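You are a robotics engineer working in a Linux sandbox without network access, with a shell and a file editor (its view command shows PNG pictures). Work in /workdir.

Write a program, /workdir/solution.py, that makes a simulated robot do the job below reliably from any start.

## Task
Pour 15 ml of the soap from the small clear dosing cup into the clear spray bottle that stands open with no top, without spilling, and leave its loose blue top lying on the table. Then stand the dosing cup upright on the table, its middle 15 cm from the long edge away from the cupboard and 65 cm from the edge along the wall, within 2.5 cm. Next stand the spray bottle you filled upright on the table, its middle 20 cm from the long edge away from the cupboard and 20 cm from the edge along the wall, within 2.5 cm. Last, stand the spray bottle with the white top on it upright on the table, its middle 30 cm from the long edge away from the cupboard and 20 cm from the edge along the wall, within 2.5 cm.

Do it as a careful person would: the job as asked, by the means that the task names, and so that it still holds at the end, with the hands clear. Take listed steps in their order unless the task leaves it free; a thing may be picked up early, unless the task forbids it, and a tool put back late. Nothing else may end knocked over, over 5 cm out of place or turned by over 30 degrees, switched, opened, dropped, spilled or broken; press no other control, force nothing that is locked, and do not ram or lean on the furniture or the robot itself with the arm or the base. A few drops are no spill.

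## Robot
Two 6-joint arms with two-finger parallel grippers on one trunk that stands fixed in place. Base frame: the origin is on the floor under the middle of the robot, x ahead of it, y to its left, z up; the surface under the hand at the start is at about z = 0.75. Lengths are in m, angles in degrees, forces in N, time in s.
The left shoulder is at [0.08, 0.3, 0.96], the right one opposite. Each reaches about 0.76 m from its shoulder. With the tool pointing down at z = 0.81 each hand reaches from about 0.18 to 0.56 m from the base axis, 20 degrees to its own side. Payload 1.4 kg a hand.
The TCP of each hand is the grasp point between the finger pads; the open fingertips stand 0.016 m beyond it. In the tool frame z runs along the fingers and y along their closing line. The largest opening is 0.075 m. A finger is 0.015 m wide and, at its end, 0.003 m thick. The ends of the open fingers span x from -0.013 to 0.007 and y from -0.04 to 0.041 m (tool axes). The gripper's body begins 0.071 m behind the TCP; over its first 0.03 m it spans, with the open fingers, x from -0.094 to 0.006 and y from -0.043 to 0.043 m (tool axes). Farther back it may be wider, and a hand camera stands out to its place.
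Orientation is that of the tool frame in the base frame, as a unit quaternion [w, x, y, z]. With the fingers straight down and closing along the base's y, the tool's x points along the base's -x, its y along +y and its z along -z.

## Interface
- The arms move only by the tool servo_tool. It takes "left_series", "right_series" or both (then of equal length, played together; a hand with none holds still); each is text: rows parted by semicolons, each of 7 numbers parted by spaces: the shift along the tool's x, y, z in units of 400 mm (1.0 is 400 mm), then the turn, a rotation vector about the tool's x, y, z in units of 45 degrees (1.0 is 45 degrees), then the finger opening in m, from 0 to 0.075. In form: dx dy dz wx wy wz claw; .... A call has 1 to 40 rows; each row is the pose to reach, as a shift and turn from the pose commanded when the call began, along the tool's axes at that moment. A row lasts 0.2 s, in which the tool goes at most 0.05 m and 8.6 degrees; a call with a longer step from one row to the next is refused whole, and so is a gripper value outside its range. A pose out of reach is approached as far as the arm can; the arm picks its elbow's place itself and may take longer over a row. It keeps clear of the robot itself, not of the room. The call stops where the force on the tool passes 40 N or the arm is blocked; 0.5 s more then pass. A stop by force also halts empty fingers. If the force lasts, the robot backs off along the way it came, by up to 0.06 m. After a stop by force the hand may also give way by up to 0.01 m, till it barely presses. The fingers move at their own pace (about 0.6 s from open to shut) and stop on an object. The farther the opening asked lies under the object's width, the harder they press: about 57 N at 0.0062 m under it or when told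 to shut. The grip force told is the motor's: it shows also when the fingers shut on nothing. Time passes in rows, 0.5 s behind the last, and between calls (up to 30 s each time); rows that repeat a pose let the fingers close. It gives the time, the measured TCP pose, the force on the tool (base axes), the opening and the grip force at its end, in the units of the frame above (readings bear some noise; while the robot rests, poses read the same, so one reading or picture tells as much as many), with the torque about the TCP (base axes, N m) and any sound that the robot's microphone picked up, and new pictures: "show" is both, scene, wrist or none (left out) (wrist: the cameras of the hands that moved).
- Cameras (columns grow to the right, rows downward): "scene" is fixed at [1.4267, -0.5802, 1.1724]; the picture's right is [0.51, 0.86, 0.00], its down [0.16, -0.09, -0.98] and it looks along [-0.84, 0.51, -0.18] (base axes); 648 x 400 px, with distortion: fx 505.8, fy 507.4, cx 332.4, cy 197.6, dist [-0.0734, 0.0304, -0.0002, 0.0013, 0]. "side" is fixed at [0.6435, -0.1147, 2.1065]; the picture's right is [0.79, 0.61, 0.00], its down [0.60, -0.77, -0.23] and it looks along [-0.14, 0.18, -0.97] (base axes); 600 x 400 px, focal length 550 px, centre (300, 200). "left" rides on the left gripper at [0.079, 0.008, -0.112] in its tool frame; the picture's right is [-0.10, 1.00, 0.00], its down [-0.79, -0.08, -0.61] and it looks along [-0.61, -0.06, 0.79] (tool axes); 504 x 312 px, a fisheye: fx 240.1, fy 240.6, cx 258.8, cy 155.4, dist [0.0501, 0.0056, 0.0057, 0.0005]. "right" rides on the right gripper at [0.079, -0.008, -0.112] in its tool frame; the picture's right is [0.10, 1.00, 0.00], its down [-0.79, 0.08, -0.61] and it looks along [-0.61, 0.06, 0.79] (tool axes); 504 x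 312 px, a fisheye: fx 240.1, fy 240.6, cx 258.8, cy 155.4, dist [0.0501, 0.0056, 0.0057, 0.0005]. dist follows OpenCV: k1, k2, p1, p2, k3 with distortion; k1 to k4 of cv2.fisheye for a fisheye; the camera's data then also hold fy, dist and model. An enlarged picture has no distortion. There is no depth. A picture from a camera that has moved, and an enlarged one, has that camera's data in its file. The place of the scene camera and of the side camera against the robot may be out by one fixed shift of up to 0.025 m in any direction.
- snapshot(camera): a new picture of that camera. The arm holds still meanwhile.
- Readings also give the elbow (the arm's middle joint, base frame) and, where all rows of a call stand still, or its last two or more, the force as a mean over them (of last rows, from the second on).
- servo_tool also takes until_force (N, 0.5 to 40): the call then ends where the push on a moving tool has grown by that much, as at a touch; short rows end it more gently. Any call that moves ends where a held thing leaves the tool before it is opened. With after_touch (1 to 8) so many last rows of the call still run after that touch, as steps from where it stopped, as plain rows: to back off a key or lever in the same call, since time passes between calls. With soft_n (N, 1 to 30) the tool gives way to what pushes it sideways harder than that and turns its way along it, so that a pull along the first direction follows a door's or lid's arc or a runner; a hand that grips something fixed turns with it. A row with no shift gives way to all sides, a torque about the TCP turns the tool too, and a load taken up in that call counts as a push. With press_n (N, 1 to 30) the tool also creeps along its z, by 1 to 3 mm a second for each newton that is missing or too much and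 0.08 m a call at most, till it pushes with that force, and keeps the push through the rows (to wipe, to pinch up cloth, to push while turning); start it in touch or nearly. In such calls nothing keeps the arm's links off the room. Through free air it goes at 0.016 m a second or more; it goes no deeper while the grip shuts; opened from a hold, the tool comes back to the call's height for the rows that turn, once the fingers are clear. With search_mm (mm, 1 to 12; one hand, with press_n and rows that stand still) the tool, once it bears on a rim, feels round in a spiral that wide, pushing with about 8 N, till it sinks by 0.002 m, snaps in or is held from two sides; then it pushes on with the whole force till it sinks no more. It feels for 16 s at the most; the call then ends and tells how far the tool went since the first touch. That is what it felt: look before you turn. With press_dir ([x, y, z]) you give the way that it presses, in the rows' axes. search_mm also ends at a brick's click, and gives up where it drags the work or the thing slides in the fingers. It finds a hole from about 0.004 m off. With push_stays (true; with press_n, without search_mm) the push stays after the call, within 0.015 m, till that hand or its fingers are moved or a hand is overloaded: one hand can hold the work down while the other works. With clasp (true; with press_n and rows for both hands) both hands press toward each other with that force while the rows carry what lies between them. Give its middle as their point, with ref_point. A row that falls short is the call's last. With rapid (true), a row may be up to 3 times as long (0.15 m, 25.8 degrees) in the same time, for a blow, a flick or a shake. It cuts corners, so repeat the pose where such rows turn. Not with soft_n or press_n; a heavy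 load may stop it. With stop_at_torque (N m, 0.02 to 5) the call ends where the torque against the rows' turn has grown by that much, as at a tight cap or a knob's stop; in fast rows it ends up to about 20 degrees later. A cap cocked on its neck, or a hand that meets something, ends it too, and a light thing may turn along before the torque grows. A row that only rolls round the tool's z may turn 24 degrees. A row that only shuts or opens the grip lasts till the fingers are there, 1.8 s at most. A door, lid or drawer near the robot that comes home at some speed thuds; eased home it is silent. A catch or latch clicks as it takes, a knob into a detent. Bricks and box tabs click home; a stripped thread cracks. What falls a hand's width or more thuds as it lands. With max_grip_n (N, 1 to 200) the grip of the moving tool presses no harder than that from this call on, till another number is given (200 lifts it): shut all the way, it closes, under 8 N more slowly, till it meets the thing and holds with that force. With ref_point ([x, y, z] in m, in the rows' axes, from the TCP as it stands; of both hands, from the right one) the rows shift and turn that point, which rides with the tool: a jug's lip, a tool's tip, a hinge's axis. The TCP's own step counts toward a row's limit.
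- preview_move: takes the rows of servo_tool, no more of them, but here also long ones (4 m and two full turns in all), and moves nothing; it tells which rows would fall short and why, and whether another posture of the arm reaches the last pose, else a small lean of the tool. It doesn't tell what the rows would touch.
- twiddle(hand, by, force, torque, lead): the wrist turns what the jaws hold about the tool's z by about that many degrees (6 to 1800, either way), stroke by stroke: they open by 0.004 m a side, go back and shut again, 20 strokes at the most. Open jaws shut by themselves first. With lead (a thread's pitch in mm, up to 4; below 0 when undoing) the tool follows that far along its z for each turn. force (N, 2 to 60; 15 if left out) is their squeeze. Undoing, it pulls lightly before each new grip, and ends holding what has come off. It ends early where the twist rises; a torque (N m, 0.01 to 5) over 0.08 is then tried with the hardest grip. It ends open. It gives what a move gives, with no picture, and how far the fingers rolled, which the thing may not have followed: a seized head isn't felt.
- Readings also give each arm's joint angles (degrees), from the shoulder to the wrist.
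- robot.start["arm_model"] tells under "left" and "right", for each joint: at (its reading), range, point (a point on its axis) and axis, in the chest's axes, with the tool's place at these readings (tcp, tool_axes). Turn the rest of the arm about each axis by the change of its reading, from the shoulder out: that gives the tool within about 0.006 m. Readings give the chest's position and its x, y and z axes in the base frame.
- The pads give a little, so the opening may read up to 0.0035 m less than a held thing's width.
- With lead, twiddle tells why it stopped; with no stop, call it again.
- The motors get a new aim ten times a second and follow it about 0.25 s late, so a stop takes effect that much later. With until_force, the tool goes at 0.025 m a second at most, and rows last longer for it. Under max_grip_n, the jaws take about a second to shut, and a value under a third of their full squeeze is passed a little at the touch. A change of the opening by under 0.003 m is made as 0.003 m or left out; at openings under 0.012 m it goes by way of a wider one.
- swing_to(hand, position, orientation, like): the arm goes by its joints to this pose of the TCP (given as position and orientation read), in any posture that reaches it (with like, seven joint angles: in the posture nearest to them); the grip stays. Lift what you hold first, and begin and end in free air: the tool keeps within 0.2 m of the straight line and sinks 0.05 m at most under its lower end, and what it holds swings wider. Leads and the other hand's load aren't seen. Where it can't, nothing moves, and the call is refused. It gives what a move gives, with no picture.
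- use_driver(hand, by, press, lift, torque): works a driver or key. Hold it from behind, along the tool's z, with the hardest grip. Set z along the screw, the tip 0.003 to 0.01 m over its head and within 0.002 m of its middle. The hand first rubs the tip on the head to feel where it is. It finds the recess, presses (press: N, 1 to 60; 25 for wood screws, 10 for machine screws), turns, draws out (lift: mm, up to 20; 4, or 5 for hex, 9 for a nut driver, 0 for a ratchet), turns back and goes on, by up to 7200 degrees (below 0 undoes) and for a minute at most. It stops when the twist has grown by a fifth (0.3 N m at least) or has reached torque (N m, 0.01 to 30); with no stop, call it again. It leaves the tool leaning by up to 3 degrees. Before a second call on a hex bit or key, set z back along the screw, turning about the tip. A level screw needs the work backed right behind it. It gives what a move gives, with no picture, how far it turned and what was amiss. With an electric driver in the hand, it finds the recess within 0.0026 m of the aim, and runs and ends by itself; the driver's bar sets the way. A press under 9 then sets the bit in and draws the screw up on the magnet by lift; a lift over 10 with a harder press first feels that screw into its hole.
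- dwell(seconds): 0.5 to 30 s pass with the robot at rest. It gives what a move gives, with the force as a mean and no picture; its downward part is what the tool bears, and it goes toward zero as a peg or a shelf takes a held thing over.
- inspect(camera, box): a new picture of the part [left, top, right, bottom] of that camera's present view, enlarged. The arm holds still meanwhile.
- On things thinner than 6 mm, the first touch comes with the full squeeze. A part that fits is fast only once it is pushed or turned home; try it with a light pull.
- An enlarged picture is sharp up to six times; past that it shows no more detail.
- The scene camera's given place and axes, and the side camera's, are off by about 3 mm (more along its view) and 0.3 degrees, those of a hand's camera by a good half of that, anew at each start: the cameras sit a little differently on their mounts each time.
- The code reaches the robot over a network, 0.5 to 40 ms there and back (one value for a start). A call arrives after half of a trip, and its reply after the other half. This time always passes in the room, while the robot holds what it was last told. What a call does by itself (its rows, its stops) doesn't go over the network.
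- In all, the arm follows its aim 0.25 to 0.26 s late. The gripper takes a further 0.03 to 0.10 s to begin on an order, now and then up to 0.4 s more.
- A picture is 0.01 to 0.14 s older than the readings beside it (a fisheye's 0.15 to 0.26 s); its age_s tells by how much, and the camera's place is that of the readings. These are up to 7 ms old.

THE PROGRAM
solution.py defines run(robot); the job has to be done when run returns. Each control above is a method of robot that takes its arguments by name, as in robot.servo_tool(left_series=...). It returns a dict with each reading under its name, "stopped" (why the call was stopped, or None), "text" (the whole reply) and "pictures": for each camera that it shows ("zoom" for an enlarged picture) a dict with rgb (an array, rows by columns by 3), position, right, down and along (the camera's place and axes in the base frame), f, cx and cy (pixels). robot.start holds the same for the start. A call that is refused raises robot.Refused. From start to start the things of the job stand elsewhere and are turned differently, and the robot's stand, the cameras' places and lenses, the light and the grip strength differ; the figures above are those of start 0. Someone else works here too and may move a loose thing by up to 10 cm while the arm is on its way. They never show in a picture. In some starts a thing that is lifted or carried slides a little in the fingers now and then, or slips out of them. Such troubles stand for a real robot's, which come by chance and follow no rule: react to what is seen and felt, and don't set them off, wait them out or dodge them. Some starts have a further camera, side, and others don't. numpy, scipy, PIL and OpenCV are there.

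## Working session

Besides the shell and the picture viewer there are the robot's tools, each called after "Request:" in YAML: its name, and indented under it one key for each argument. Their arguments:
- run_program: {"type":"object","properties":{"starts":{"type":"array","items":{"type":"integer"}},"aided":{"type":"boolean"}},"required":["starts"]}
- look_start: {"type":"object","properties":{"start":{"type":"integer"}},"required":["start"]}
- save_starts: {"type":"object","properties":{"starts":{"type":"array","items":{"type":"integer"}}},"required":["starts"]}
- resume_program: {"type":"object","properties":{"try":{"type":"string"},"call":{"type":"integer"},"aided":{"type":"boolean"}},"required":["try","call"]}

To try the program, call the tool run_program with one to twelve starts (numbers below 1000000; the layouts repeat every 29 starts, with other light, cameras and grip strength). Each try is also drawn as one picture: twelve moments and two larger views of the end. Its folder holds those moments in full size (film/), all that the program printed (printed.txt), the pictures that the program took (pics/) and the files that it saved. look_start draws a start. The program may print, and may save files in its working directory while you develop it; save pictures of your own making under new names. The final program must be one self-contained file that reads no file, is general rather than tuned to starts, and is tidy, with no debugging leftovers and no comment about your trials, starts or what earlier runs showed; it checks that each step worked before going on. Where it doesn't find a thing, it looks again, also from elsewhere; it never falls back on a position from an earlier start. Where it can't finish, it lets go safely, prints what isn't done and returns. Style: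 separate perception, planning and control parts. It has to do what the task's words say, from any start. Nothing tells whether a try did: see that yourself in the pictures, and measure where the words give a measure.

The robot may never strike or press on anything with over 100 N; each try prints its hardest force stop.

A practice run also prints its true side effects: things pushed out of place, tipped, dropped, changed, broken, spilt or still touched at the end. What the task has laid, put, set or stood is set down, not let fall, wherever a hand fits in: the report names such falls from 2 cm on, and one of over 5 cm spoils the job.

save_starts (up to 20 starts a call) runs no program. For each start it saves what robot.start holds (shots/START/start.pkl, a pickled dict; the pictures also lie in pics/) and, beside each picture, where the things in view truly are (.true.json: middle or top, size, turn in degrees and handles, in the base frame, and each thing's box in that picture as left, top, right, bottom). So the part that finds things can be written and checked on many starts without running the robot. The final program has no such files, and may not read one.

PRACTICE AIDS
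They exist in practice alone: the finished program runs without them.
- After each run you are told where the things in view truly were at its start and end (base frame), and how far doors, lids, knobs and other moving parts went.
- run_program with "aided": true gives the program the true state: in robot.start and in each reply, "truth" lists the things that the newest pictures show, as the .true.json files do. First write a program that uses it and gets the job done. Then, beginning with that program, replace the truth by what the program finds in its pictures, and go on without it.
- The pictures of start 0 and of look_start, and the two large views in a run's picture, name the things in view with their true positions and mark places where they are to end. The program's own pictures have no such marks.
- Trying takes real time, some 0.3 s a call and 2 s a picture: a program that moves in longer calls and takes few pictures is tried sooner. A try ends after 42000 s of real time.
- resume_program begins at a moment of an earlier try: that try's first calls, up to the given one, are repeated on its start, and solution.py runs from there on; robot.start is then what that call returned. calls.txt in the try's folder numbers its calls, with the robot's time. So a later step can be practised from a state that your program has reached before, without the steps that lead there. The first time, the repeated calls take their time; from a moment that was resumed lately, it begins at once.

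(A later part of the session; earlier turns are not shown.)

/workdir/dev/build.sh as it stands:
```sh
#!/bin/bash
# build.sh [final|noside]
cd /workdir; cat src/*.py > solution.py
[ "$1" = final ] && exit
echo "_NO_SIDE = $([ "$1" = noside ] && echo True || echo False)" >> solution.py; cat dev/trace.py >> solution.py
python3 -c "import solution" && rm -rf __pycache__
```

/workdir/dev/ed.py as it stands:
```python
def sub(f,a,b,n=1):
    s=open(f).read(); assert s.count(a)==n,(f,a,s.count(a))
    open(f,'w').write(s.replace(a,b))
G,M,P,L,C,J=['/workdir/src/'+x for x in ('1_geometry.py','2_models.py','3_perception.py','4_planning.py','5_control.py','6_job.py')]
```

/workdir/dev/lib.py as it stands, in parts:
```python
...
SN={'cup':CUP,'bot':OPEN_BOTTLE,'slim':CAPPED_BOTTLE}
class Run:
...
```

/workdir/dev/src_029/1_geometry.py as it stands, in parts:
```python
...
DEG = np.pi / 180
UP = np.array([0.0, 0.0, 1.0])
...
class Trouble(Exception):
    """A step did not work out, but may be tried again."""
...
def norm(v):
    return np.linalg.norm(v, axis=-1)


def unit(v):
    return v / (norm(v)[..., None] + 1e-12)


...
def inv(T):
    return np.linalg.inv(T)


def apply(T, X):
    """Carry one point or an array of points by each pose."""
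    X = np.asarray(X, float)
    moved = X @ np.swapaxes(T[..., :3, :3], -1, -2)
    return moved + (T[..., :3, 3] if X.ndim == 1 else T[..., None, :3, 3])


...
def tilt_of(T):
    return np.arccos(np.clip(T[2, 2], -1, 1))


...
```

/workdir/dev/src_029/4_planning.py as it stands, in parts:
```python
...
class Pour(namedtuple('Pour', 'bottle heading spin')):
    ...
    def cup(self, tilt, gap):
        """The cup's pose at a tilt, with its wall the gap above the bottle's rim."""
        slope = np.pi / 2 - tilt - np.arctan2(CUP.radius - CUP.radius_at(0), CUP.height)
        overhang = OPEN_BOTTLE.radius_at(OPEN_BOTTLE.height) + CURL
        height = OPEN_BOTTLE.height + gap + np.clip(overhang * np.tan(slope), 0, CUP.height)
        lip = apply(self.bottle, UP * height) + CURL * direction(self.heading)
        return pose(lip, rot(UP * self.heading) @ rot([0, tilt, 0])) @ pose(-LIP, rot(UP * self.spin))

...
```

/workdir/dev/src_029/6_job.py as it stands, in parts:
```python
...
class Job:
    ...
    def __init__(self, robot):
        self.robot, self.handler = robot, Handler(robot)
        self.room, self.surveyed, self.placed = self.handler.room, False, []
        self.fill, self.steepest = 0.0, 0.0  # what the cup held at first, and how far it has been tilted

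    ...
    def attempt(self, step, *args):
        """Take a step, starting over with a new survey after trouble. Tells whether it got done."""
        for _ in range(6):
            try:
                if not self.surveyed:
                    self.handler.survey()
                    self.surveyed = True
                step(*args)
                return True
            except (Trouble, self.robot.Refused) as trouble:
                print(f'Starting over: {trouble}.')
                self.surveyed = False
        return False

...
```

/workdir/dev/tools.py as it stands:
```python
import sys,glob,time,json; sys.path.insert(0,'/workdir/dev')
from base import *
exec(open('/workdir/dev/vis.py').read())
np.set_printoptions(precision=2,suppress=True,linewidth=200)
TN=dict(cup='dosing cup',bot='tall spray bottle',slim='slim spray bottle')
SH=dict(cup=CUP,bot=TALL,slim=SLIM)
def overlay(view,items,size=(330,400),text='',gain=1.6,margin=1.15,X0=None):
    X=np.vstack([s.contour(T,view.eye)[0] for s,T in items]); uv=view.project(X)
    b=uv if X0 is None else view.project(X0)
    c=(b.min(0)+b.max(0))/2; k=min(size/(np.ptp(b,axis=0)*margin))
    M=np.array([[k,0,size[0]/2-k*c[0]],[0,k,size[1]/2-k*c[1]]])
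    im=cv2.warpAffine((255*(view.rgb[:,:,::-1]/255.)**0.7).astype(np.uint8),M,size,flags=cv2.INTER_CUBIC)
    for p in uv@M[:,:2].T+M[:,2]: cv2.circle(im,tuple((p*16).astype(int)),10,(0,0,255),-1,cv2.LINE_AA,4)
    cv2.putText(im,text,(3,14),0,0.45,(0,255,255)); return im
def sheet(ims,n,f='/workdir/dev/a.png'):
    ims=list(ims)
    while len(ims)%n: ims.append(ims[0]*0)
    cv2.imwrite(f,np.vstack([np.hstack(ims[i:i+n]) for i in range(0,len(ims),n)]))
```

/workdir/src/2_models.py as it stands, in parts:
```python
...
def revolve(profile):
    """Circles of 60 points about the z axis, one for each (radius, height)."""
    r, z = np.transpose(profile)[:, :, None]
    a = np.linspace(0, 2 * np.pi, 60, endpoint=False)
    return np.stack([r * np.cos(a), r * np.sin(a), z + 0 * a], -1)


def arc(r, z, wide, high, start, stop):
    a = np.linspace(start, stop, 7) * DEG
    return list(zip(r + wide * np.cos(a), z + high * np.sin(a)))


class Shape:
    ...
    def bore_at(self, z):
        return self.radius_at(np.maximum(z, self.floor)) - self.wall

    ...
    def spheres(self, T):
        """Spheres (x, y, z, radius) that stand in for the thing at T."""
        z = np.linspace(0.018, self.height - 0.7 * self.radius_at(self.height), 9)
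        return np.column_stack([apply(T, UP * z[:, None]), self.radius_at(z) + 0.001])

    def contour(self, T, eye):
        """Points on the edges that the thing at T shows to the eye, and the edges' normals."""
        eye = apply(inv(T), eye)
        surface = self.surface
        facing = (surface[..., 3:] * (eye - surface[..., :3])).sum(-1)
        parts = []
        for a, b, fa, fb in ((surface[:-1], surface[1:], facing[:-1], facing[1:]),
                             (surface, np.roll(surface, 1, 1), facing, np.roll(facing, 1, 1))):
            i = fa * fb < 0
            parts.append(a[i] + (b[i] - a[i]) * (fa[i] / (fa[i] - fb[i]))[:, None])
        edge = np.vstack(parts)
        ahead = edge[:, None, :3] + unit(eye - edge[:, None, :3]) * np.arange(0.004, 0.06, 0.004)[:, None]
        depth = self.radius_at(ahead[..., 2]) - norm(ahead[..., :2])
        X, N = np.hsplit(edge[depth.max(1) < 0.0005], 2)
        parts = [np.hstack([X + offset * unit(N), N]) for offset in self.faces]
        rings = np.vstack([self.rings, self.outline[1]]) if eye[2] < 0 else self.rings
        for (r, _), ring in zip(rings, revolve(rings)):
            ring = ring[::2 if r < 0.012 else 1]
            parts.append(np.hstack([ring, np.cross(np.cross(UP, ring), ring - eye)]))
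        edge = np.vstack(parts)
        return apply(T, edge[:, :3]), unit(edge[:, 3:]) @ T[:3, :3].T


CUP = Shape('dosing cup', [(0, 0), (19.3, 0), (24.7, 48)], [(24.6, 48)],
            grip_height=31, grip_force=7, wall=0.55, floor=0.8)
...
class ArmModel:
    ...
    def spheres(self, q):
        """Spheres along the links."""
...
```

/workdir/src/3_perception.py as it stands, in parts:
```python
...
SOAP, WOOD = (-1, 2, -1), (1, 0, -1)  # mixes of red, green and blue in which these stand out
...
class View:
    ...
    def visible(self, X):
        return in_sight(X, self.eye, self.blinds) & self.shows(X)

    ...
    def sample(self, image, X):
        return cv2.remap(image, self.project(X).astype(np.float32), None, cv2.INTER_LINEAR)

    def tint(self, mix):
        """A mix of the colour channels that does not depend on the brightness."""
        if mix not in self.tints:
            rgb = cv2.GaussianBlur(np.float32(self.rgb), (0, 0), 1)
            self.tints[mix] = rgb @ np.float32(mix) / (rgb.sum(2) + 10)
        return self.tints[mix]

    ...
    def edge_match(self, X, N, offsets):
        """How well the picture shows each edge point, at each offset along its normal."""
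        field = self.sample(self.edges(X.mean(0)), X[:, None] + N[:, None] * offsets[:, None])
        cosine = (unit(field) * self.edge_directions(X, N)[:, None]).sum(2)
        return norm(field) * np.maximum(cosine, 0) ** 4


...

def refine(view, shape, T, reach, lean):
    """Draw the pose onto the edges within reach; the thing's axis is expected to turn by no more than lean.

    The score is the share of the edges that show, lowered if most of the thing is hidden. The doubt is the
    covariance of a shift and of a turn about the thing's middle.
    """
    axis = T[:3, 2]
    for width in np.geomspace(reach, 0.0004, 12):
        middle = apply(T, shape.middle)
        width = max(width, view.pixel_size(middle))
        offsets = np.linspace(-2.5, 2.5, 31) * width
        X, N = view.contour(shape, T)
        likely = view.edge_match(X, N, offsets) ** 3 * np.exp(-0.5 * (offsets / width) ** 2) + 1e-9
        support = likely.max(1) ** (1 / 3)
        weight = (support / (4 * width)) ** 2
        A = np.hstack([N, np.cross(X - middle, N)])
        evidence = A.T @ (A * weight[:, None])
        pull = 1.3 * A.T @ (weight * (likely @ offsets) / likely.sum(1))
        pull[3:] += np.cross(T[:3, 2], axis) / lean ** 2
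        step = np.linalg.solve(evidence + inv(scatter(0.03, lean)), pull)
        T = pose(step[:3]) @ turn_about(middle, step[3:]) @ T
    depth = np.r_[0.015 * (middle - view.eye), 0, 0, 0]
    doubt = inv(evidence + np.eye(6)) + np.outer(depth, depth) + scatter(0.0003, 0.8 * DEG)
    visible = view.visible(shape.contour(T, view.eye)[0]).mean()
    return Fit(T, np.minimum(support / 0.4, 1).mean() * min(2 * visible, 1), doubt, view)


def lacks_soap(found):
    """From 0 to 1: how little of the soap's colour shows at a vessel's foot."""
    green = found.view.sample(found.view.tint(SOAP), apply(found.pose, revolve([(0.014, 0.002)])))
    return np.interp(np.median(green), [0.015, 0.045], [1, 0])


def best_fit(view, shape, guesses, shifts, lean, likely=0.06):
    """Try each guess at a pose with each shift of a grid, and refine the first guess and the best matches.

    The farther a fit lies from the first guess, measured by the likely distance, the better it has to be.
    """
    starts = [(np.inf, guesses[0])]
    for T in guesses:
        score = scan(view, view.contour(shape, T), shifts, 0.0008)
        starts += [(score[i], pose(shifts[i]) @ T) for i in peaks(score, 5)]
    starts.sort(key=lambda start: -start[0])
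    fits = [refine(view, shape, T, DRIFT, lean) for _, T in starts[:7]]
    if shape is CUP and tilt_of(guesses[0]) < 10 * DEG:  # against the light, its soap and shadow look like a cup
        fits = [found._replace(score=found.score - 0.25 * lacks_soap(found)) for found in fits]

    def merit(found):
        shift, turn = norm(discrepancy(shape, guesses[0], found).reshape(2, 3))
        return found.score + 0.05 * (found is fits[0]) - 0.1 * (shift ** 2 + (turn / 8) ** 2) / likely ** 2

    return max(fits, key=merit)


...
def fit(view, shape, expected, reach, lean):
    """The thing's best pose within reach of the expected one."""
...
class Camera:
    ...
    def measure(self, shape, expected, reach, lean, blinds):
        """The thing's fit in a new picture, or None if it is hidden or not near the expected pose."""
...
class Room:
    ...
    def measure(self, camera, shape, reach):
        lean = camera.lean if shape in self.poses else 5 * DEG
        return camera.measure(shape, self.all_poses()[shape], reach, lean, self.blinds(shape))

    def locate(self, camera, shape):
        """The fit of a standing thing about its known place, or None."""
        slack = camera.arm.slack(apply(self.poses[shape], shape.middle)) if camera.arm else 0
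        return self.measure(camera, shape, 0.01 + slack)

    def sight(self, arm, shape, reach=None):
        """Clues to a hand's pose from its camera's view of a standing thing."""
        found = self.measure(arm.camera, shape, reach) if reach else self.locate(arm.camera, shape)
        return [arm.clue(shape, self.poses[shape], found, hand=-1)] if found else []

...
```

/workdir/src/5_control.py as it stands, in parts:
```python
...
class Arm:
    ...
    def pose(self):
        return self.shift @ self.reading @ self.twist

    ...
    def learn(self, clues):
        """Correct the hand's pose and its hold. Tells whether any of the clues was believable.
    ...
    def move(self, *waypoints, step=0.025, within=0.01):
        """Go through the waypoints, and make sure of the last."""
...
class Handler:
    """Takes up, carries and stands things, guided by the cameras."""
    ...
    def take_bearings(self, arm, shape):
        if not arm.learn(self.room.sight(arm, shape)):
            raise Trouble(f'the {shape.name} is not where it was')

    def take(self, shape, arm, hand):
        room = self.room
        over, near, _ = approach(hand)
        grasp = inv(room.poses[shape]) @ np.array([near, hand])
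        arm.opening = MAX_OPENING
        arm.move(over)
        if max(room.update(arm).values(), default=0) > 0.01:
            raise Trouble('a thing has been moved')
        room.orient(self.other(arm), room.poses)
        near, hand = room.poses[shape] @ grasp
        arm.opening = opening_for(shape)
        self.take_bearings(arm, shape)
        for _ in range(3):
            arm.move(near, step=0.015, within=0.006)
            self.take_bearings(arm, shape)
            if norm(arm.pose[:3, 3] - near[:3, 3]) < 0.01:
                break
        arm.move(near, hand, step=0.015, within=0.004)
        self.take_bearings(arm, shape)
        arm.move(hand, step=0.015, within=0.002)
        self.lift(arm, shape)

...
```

```bash
cd /workdir/dev; rm -rf src_031; cp -r ../src src_031; cat t_reg.py; python3 - <<'EOF'
from ed import *
sub(M,'''def arc(r, z''','''def ring_normals(X, eye):
    """The normals of the edges that circles about the z axis show to the eye at these points."""
    return unit(np.cross(np.cross(UP, X), X - eye))


def arc(r, z''')
sub(M,'parts.append(np.hstack([ring, np.cross(np.cross(UP, ring), ring - eye)]))','parts.append(np.hstack([ring, ring_normals(ring, eye)]))')
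sub(P,'''def lacks_soap(found):
    """From 0 to 1: how little of the soap's colour shows at a vessel's foot."""
    green = found.view.sample(found.view.tint(SOAP), apply(found.pose, revolve([(0.014, 0.002)])))
    return np.interp(np.median(green), [0.015, 0.045], [1, 0])
''','''def judged_by_soap(found):
    """The fit of an upright cup, rated up if a shore of soap runs round its wall and down if its foot lacks soap.

    Against the light the clear rim hardly shows, and the soap and its shadow look like a cup.
    """
    T, score, _, view = found
    shores = revolve([(CUP.bore_at(level), level) for level in np.arange(0.006, 0.04, 0.001)])
    X = shores.reshape(-1, 3)
    N = ring_normals(X, apply(inv(T), view.eye)) @ T[:3, :3].T
    support = view.edge_match(apply(T, X), N, np.linspace(-0.0006, 0.0006, 7)).max(1)
    shore = max(map(share_shown, support.reshape(len(shores), -1)))
    green = np.median(view.sample(view.tint(SOAP), apply(T, revolve([(0.014, 0.002)]))))
    return found._replace(score=max(score, (score + shore) / 2) - np.interp(green, [0.015, 0.045], [0.25, 0]))
''')
sub(P,'''    if shape is CUP and tilt_of(guesses[0]) < 10 * DEG:  # against the light, its soap and shadow look like a cup
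        fits = [found._replace(score=found.score - 0.25 * lacks_soap(found)) for found in fits]
''','''    if shape is CUP and tilt_of(guesses[0]) < 10 * DEG:
        fits = [judged_by_soap(found) for found in fits]
''')
sub(P,'''def refine(view''','''def share_shown(support):
    return np.minimum(support / 0.4, 1).mean()


def refine(view''')
sub(P,'np.minimum(support / 0.4, 1).mean() * min(2 * visible, 1)','share_shown(support) * min(2 * visible, 1)')
sub(P,'return self.measure(camera, shape, 0.01 + slack)','return self.measure(camera, shape, min(0.01 + slack, 0.09))')
EOF
cat > t_cup.py <<'EOF'
"""refit the recorded hand-camera fits of the standing cup"""
from lib import *
A=[]
for d in sorted(sum([glob.glob('/workdir/runs/%s*'%a) for a in sys.argv[1:]],[])):
    r=Run(d.split('/')[-1])
    for f in r.S['fits']:
        if f[2]!='cup' or f[1] not in('left','right') or f[5]!=3*DEG or f[7]>.93: continue
        v=r.view(f[0]); v.eye,v.axes,v.blinds=f[8],f[9],f[10]; F=fit(v,CUP,f[3],min(f[4],.09),f[5]); m=norm(F.pose[:3,3]-f[6][:3,3]); A.append((f[7],F.score))
        if m>.002 or F.score<.7 or f[7]<.6:
            print(d[-12:],f[0],f[1],'d %.2f reach %.0f'%(norm(v.eye-f[3][:3,3]),f[4]*1e3),'old %.2f'%f[7],np.round((f[6]-f[3])[:3,3]*1e3),'new %.2f'%F.score,np.round((F.pose-f[3])[:3,3]*1e3) if m>.002 else 'same',flush=True)
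print(len(A),np.mean(A,0))
EOF
time python3 t_cup.py 027 029 030 031 | cut -c1-120
```

```text
"""refit the recorded fits with the present code and list those that change"""
from lib import *
n=0; out=[]
for d in sorted(sum([glob.glob('/workdir/runs/%s*'%a) for a in sys.argv[2:]],[])):
    r=Run(d.split('/')[-1])
    for f in r.S['fits']:
        if f[4]==.02 and f[5]==DEG or f[1] not in sys.argv[1]: continue
        dd=norm(f[6][:3,3]-f[3][:3,3])
        if dd<.004: continue
        v=r.view(f[0]); v.eye,v.axes,v.blinds=f[8],f[9],f[10]; F=fit(v,SN[f[2]],f[3],f[4],f[5]); n+=1
        if norm(F.pose[:3,3]-f[6][:3,3])>.003 and max(F.score,f[7])>SEEN:
            print(d[-12:],f[0],f[1],f[2],'reach %.0f'%(f[4]*1e3),'old %.2f'%f[7],np.round((f[6]-f[3])[:3,3]*1e3),'new %.2f'%F.score,np.round((F.pose-f[3])[:3,3]*1e3),flush=True); out.append((d[-12:],f[0],f[2],f[6],F.pose))
print(n,'fits'); pickle.dump(out,open('/tmp/reg_%s.pkl'%sys.argv[1],'wb'))
027_start301 28 left d 0.61 reach 109 old 0.40 [-28. -47.  75.] new 0.45 [-40. -13. -48.]
027_start301 36 left d 0.61 reach 19 old 0.65 [-1.  1. -2.] new 0.65 same
027_start302 29 left d 0.57 reach 104 old 0.31 [  5. -12.  -3.] new 0.57 same
027_start309 30 left d 0.59 reach 106 old 0.48 [ 17. -12.  -4.] new 0.68 same
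027_start320 29 left d 0.56 reach 102 old 0.55 [  1. -11.   7.] new 0.69 same
027_start322 30 left d 0.67 reach 117 old 0.23 [-16.  23.  10.] new 0.69 [ 28.  -8. -18.]
027_start323 29 left d 0.67 reach 116 old 0.53 [ 9. 15. 28.] new 0.53 same
027_start323 37 left d 0.67 reach 22 old 0.66 [-2. -4. -1.] new 0.69 same
027_start324 28 left d 0.65 reach 113 old 0.35 [ 17. -12.   7.] new 0.73 [ 19. -17.  24.]
027_start324 115 left d 0.62 reach 112 old 0.00 [-13.  36.  11.] new 0.75 [-27.  20. -12.]
027_start325 29 left d 0.65 reach 114 old 0.50 [25.  2.  1.] new 0.55 same
027_start325 37 left d 0.65 reach 18 old 0.70 [-7.  2.  2.] new 0.70 same
027_start326 29 left d 0.72 reach 123 old 0.57 [  7. -16.  -1.] new 0.63 same
027_start326 134 left d 0.21 reach 23 old 0.60 [ 1. -3.  1.] new 0.71 same
027_start326 135 left d 0.14 reach 18 old 0.50 [ 1. -1.  1.] new 0.67 same
027_start326 166 left d 0.63 reach 122 old 0.27 [-6. 16.  9.] new 0.42 [-8. -6. 13.]
029_start326 29 left d 0.74 reach 124 old 0.60 [  5. -12.  -1.] new 0.61 same
029_start326 125 left d 0.64 reach 14 old 0.65 [ 1. -7. -3.] new 0.65 same
029_start327 27 left d 0.61 reach 107 old 0.64 [-11.  -9.  14.] new 0.74 [ -6. -14.  12.]
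029_start327 37 left d 0.21 reach 29 old 0.78 [  1. -13.  18.] new 0.74 [-1. -5.  2.]
029_start327 38 left d 0.14 reach 19 old 0.73 [ -7.   8. -14.] new 0.66 [10. -9. -5.]
029_start327 159 left d 0.62 reach 107 old 0.48 [-0. 13.  2.] new 0.52 same
029_start328 29 left d 0.70 reach 119 old 0.04 [-6.  1. -2.] new 0.49 [-16.  -7.  -3.]
029_start328 37 left d 0.71 reach 20 old 0.62 [-11.   8.   5.] new 0.65 same
029_start329 29 left d 0.61 reach 107 old 0.32 [ 20. -20. -23.] new 0.27 [-6.  9.  0.]
029_start332 29 left d 0.79 reach 131 old 0.35 [ 2. -4. -2.] new 0.38 same
029_start333 29 left d 0.72 reach 121 old 0.17 [19. -2.  2.] new 0.39 same
029_start333 37 left d 0.71 reach 19 old 0.61 [ 5. -6. -2.] new 0.69 same
029_start334 105 left d 0.65 reach 13 old 0.61 [ 4. -7. -2.] new 0.65 same
029_start336 29 left d 0.68 reach 116 old 0.39 [ 13. -11.   7.] new 0.39 same
029_start337 30 left d 0.73 reach 124 old 0.49 [ 5. -4. -2.] new 0.64 same
029_start339 29 left d 0.70 reach 118 old 0.62 [ 42. -42.  25.] new 0.67 same
029_start340 35 left d 0.31 reach 78 old 0.61 [  6. -39.  11.] new 0.72 [  8. -40.  10.]
029_start340 37 left d 0.14 reach 19 old 0.55 [ 1. -3.  2.] new 0.72 same
029_start340 119 left d 0.61 reach 121 old 0.06 [ 0. 10.  2.] new 0.70 [ -4.  32. -11.]
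030_start107 16 left d 0.72 reach 121 old 0.62 [ 22. -19.  19.] new 0.69 same
030_start136 16 left d 0.71 reach 120 old 0.61 [ 38. -34.  24.] new 0.67 same
030_start328 16 left d 0.70 reach 119 old 0.05 [-7.  1. -2.] new 0.49 [-15.  -8.  -3.]
030_start328 23 left d 0.71 reach 20 old 0.60 [-12.   8.   6.] new 0.63 same
030_start333 16 left d 0.72 reach 122 old 0.18 [20. -1.  0.] new 0.41 same
030_start333 23 left d 0.71 reach 19 old 0.58 [ 4. -5. -2.] new 0.66 same
030_start341 18 left d 0.77 reach 129 old 0.35 [ 38.  59. -62.] new 0.66 [  5. -52. -16.]
030_start341 52 left d 0.77 reach 16 old 0.48 [ 2. -1.  1.] new 0.54 same
030_start342 16 left d 0.72 reach 122 old 0.37 [ -2. -29.  74.] new 0.37 same
030_start343 16 left d 0.63 reach 109 old 0.68 [-12.   7.  12.] new 0.69 same
030_start343 123 left d 0.69 reach 13 old 0.41 [ 2. -2. -0.] new 0.52 same
030_start344 15 left d 0.62 reach 109 old 0.17 [ 13.  24. -43.] new 0.25 [  9. -49. -51.]
030_start344 25 left d 0.14 reach 19 old 0.59 [-1. -2.  2.] new 0.71 same
030_start344 122 left d 0.64 reach 117 old -0.05 [-12.  23.   5.] new 0.66 [-2. 11. 15.]
030_start345 16 left d 0.78 reach 129 old 0.63 [ 11. -38.  32.] new 0.45 [ 45. -83.   2.]
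030_start347 19 left d 0.70 reach 119 old 0.18 [  2. -15.  -6.] new 0.19 same
030_start347 28 left d 0.20 reach 29 old 0.55 [-8.  5.  3.] new 0.66 [  4. -10.  -4.]
030_start347 29 left d 0.14 reach 19 old 0.57 [ 11. -14.  -6.] new 0.61 same
030_start347 127 left d 0.61 reach 103 old 0.52 [ 2. 19.  9.] new 0.66 same
030_start347 223 left d 0.61 reach 53 old 0.58 [12. -6.  4.] new 0.71 same
030_start347 272 left d 0.63 reach 50 old 0.55 [21. -7. -2.] new 0.71 same
030_start347 320 left d 0.63 reach 50 old 0.58 [20. -6.  1.] new 0.72 same
030_start347 369 left d 0.63 reach 50 old 0.58 [23. -7.  1.] new 0.72 same
031_start325 29 left d 0.67 reach 115 old 0.32 [-71. -26.  47.] new 0.41 same
031_start325 37 left d 0.67 reach 18 old 0.70 [-7.  1.  1.] new 0.70 same
031_start326 29 left d 0.74 reach 124 old 0.59 [  3. -12.   1.] new 0.60 same
031_start329 29 left d 0.61 reach 108 old 0.30 [  0.   1. -15.] new 0.26 [-1.  4. -3.]
031_start332 29 left d 0.79 reach 130 old 0.32 [ 1. -3. -2.] new 0.37 same
031_start333 29 left d 0.72 reach 122 old 0.17 [16.  3.  2.] new 0.40 [22. -2.  0.]
031_start333 37 left d 0.71 reach 19 old 0.59 [ 4. -5. -2.] new 0.67 same
031_start339 29 left d 0.70 reach 118 old 0.62 [ 42. -42.  24.] new 0.67 same
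031_start340 35 left d 0.31 reach 79 old 0.57 [  6. -40.  11.] new 0.71 [  8. -41.   9.]
031_start341 31 left d 0.77 reach 129 old 0.38 [ 32.  66. -58.] new 0.28 [-14. -26. -19.]
031_start341 68 left d 0.78 reach 16 old 0.63 [0. 1. 1.] new 0.67 same
031_start347 32 left d 0.70 reach 119 old 0.22 [-3. -1. -2.] new 0.22 same
031_start347 41 left d 0.31 reach 89 old 0.70 [ -1. -32.   7.] new 0.81 [ -3. -32.   7.]
031_start347 42 left d 0.20 reach 29 old 0.54 [-5.  2.  2.] new 0.65 [  7. -14.  -6.]
240 [0.7  0.76]
real	1m35.032s
user	1m27.234s
sys	0m7.406s
```

```bash
cd /workdir/dev; cat > t.py <<'EOF'
from lib import *
for d in sorted(glob.glob('/workdir/runs/031*'))[:7]:
    r=Run(d.split('/')[-1]); out=[]
    for name in ('bot','slim'):
      for cam in ('scene','side'):
        fs=[f for f in r.S['fits'] if f[2]==name and f[1]==cam and f[7]>.7 and f[5]<DEG]
        if not fs: continue
        f=fs[-1]; v=r.view(f[0]); v.eye,v.axes=f[8],f[9]; T=pose(f[6][:3,3]); a=fit(v,CUP,T,.008,.3*DEG).score
        v.blinds=SN[name].spheres(f[6]); out.append('%s/%s %.2f %.2f (vis %.2f)'%(name,cam,a,fit(v,CUP,T,.008,.3*DEG).score,v.visible(CUP.contour(T,v.eye)[0]).mean()))
    print(d[-3:],*out)
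r=Run('029_start327'); ims=[]
for run,ns in (('029_start327',(37,38)),('030_start347',(28,29)),('031_start347',(41,42))):
  r=Run(run)
  for n in ns:
    f=r.fits(n)[0]; v=r.view(n); v.eye,v.axes,v.blinds=f[8],f[9],f[10]; F=fit(v,CUP,f[3],min(f[4],.09),f[5]); ims.append(overlay(v,[(CUP,F.pose)],(400,330),'%s %d %.2f'%(run,n,F.score),margin=1.5))
sheet(ims,3)
EOF
python3 t.py
```

```text
317 bot/scene 0.41 0.39 (vis 0.86) bot/side 0.41 0.44 (vis 0.84) slim/scene 0.36 0.35 (vis 0.88) slim/side 0.23 0.13 (vis 0.93)
325 bot/scene 0.44 0.49 (vis 0.86) bot/side 0.23 0.24 (vis 0.85) slim/scene 0.34 0.39 (vis 0.89) slim/side 0.26 0.28 (vis 0.92)
326 bot/scene 0.69 0.71 (vis 0.86) bot/side 0.32 0.27 (vis 0.84) slim/scene 0.31 0.33 (vis 0.89) slim/side 0.15 0.09 (vis 0.93)
329 bot/scene 0.24 0.34 (vis 0.86) bot/side 0.33 0.30 (vis 0.85) slim/scene 0.26 0.25 (vis 0.89) slim/side 0.13 0.18 (vis 0.94)
332 bot/scene 0.67 0.70 (vis 0.86) bot/side 0.23 0.26 (vis 0.84) slim/scene 0.43 0.37 (vis 0.88) slim/side 0.30 0.22 (vis 0.91)
333 bot/scene 0.69 0.71 (vis 0.86) bot/side 0.47 0.52 (vis 0.85) slim/scene 0.33 0.40 (vis 0.89) slim/side 0.29 0.26 (vis 1.00)
339 bot/scene 0.70 0.73 (vis 0.86) bot/side 0.52 0.53 (vis 0.84) slim/scene 0.32 0.34 (vis 0.88) slim/side 0.32 0.26 (vis 0.92)
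```

View /workdir/dev/a.png

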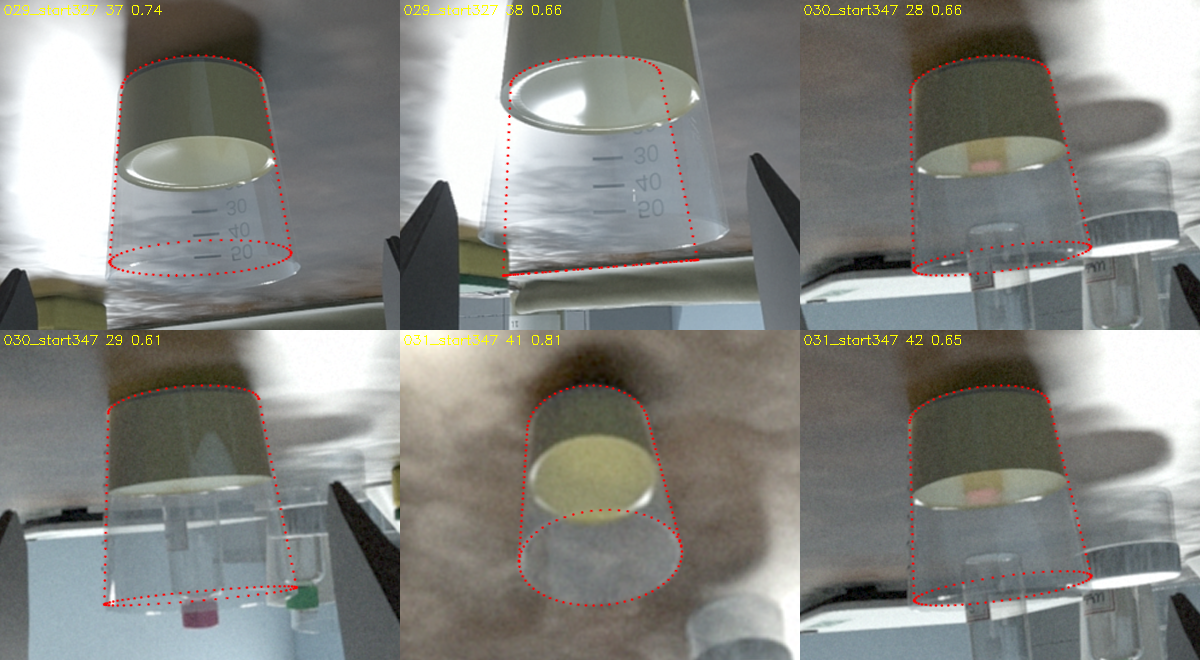

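```bash
cd /workdir/dev; python3 - <<'EOF'
from ed import *
s=open(P).read(); a=s.index('def judged_by_soap'); b=s.index('def best_fit')
s=s[:a]+'''def shore_shown(view, T):
    """The share that shows of the best level line round the wall of a cup at T."""
    shores = revolve([(CUP.bore_at(level), level) for level in np.arange(0.006, 0.04, 0.001)])
    X = shores.reshape(-1, 3)
    N = ring_normals(X, apply(inv(T), view.eye)) @ T[:3, :3].T
    support = view.edge_match(apply(T, X), N, np.linspace(-0.0006, 0.0006, 7)).max(1)
    return max(map(share_shown, support.reshape(len(shores), -1)))


def judged_by_soap(found):
    """The fit of an upright cup, rated down if its foot lacks soap and, from close by, up for the soap's shore.

    Against the light the clear rim hardly shows, and the soap with its shadow looks like a cup.
    """
    T, score, _, view = found
    if norm(T[:3, 3] - view.eye) < 0.36:
        score = max(score, (score + shore_shown(view, T)) / 2)
    green = np.median(view.sample(view.tint(SOAP), apply(T, revolve([(0.014, 0.002)]))))
    return found._replace(score=score - np.interp(green, [0.015, 0.045], [0.25, 0]))


'''+s[b:]
open(P,'w').write(s)
sub(C,'''        for _ in range(3):
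            arm.move(near, step=0.015, within=0.006)
            self.take_bearings(arm, shape)
            if norm(arm.pose[:3, 3] - near[:3, 3]) < 0.01:
                break
        arm.move(near, hand, step=0.015, within=0.004)
''','''        self.draw_near(arm, shape, near)
        arm.move(near, hand, step=0.015, within=0.004)
''')
sub(C,'''    def take(self, shape, arm, hand):''','''    def draw_near(self, arm, shape, near):
        """Go before the thing and look, again and from higher up if need be, till it shows where it is expected."""
        for rise in (0, 0.01, 0.025, 0.025):
            post = pose(UP * rise) @ near
            arm.move(post, step=0.015, within=0.006)
            if arm.learn(self.room.sight(arm, shape)) and norm(arm.pose[:3, 3] - post[:3, 3]) < 0.01:
                return
        raise Trouble(f'the {shape.name} is not clearly seen')

    def take(self, shape, arm, hand):''')
EOF
python3 t_cup.py 029_start340 030_start347 031_start34 | grep -v "d 0.[5-9]" | cut -c1-120
```

```text
35 [0.64 0.69]
```

```bash
cd /workdir/dev; python3 - <<'EOF'
from ed import *
sub(J,'''        self.robot, self.handler = robot, Handler(robot)
''','''        self.handler, self.troubles = Handler(robot), (Trouble, robot.Refused, ValueError, cv2.error)
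''')
sub(J,'except (Trouble, self.robot.Refused) as trouble:','except self.troubles as trouble:',2)
EOF
python3 fake.py 28 1 | cut -c1-150; ./build.sh
```

```text
28 Done.  t 126 pics 193 cpu 3 ml 13.6 spill 0.0 [0. 0. 0.] gap 5 open t92 (0.42, 'move the spray bottle with the white top') dosi z0 open z0 spra z0
 1 Done.  t 133 pics 191 cpu 4 ml 13.6 spill 0.0 [1. 0. 0.] gap 6 open t101 (0.57, 'carry the dosing cup') dosi z0 open z0 spra z0
```

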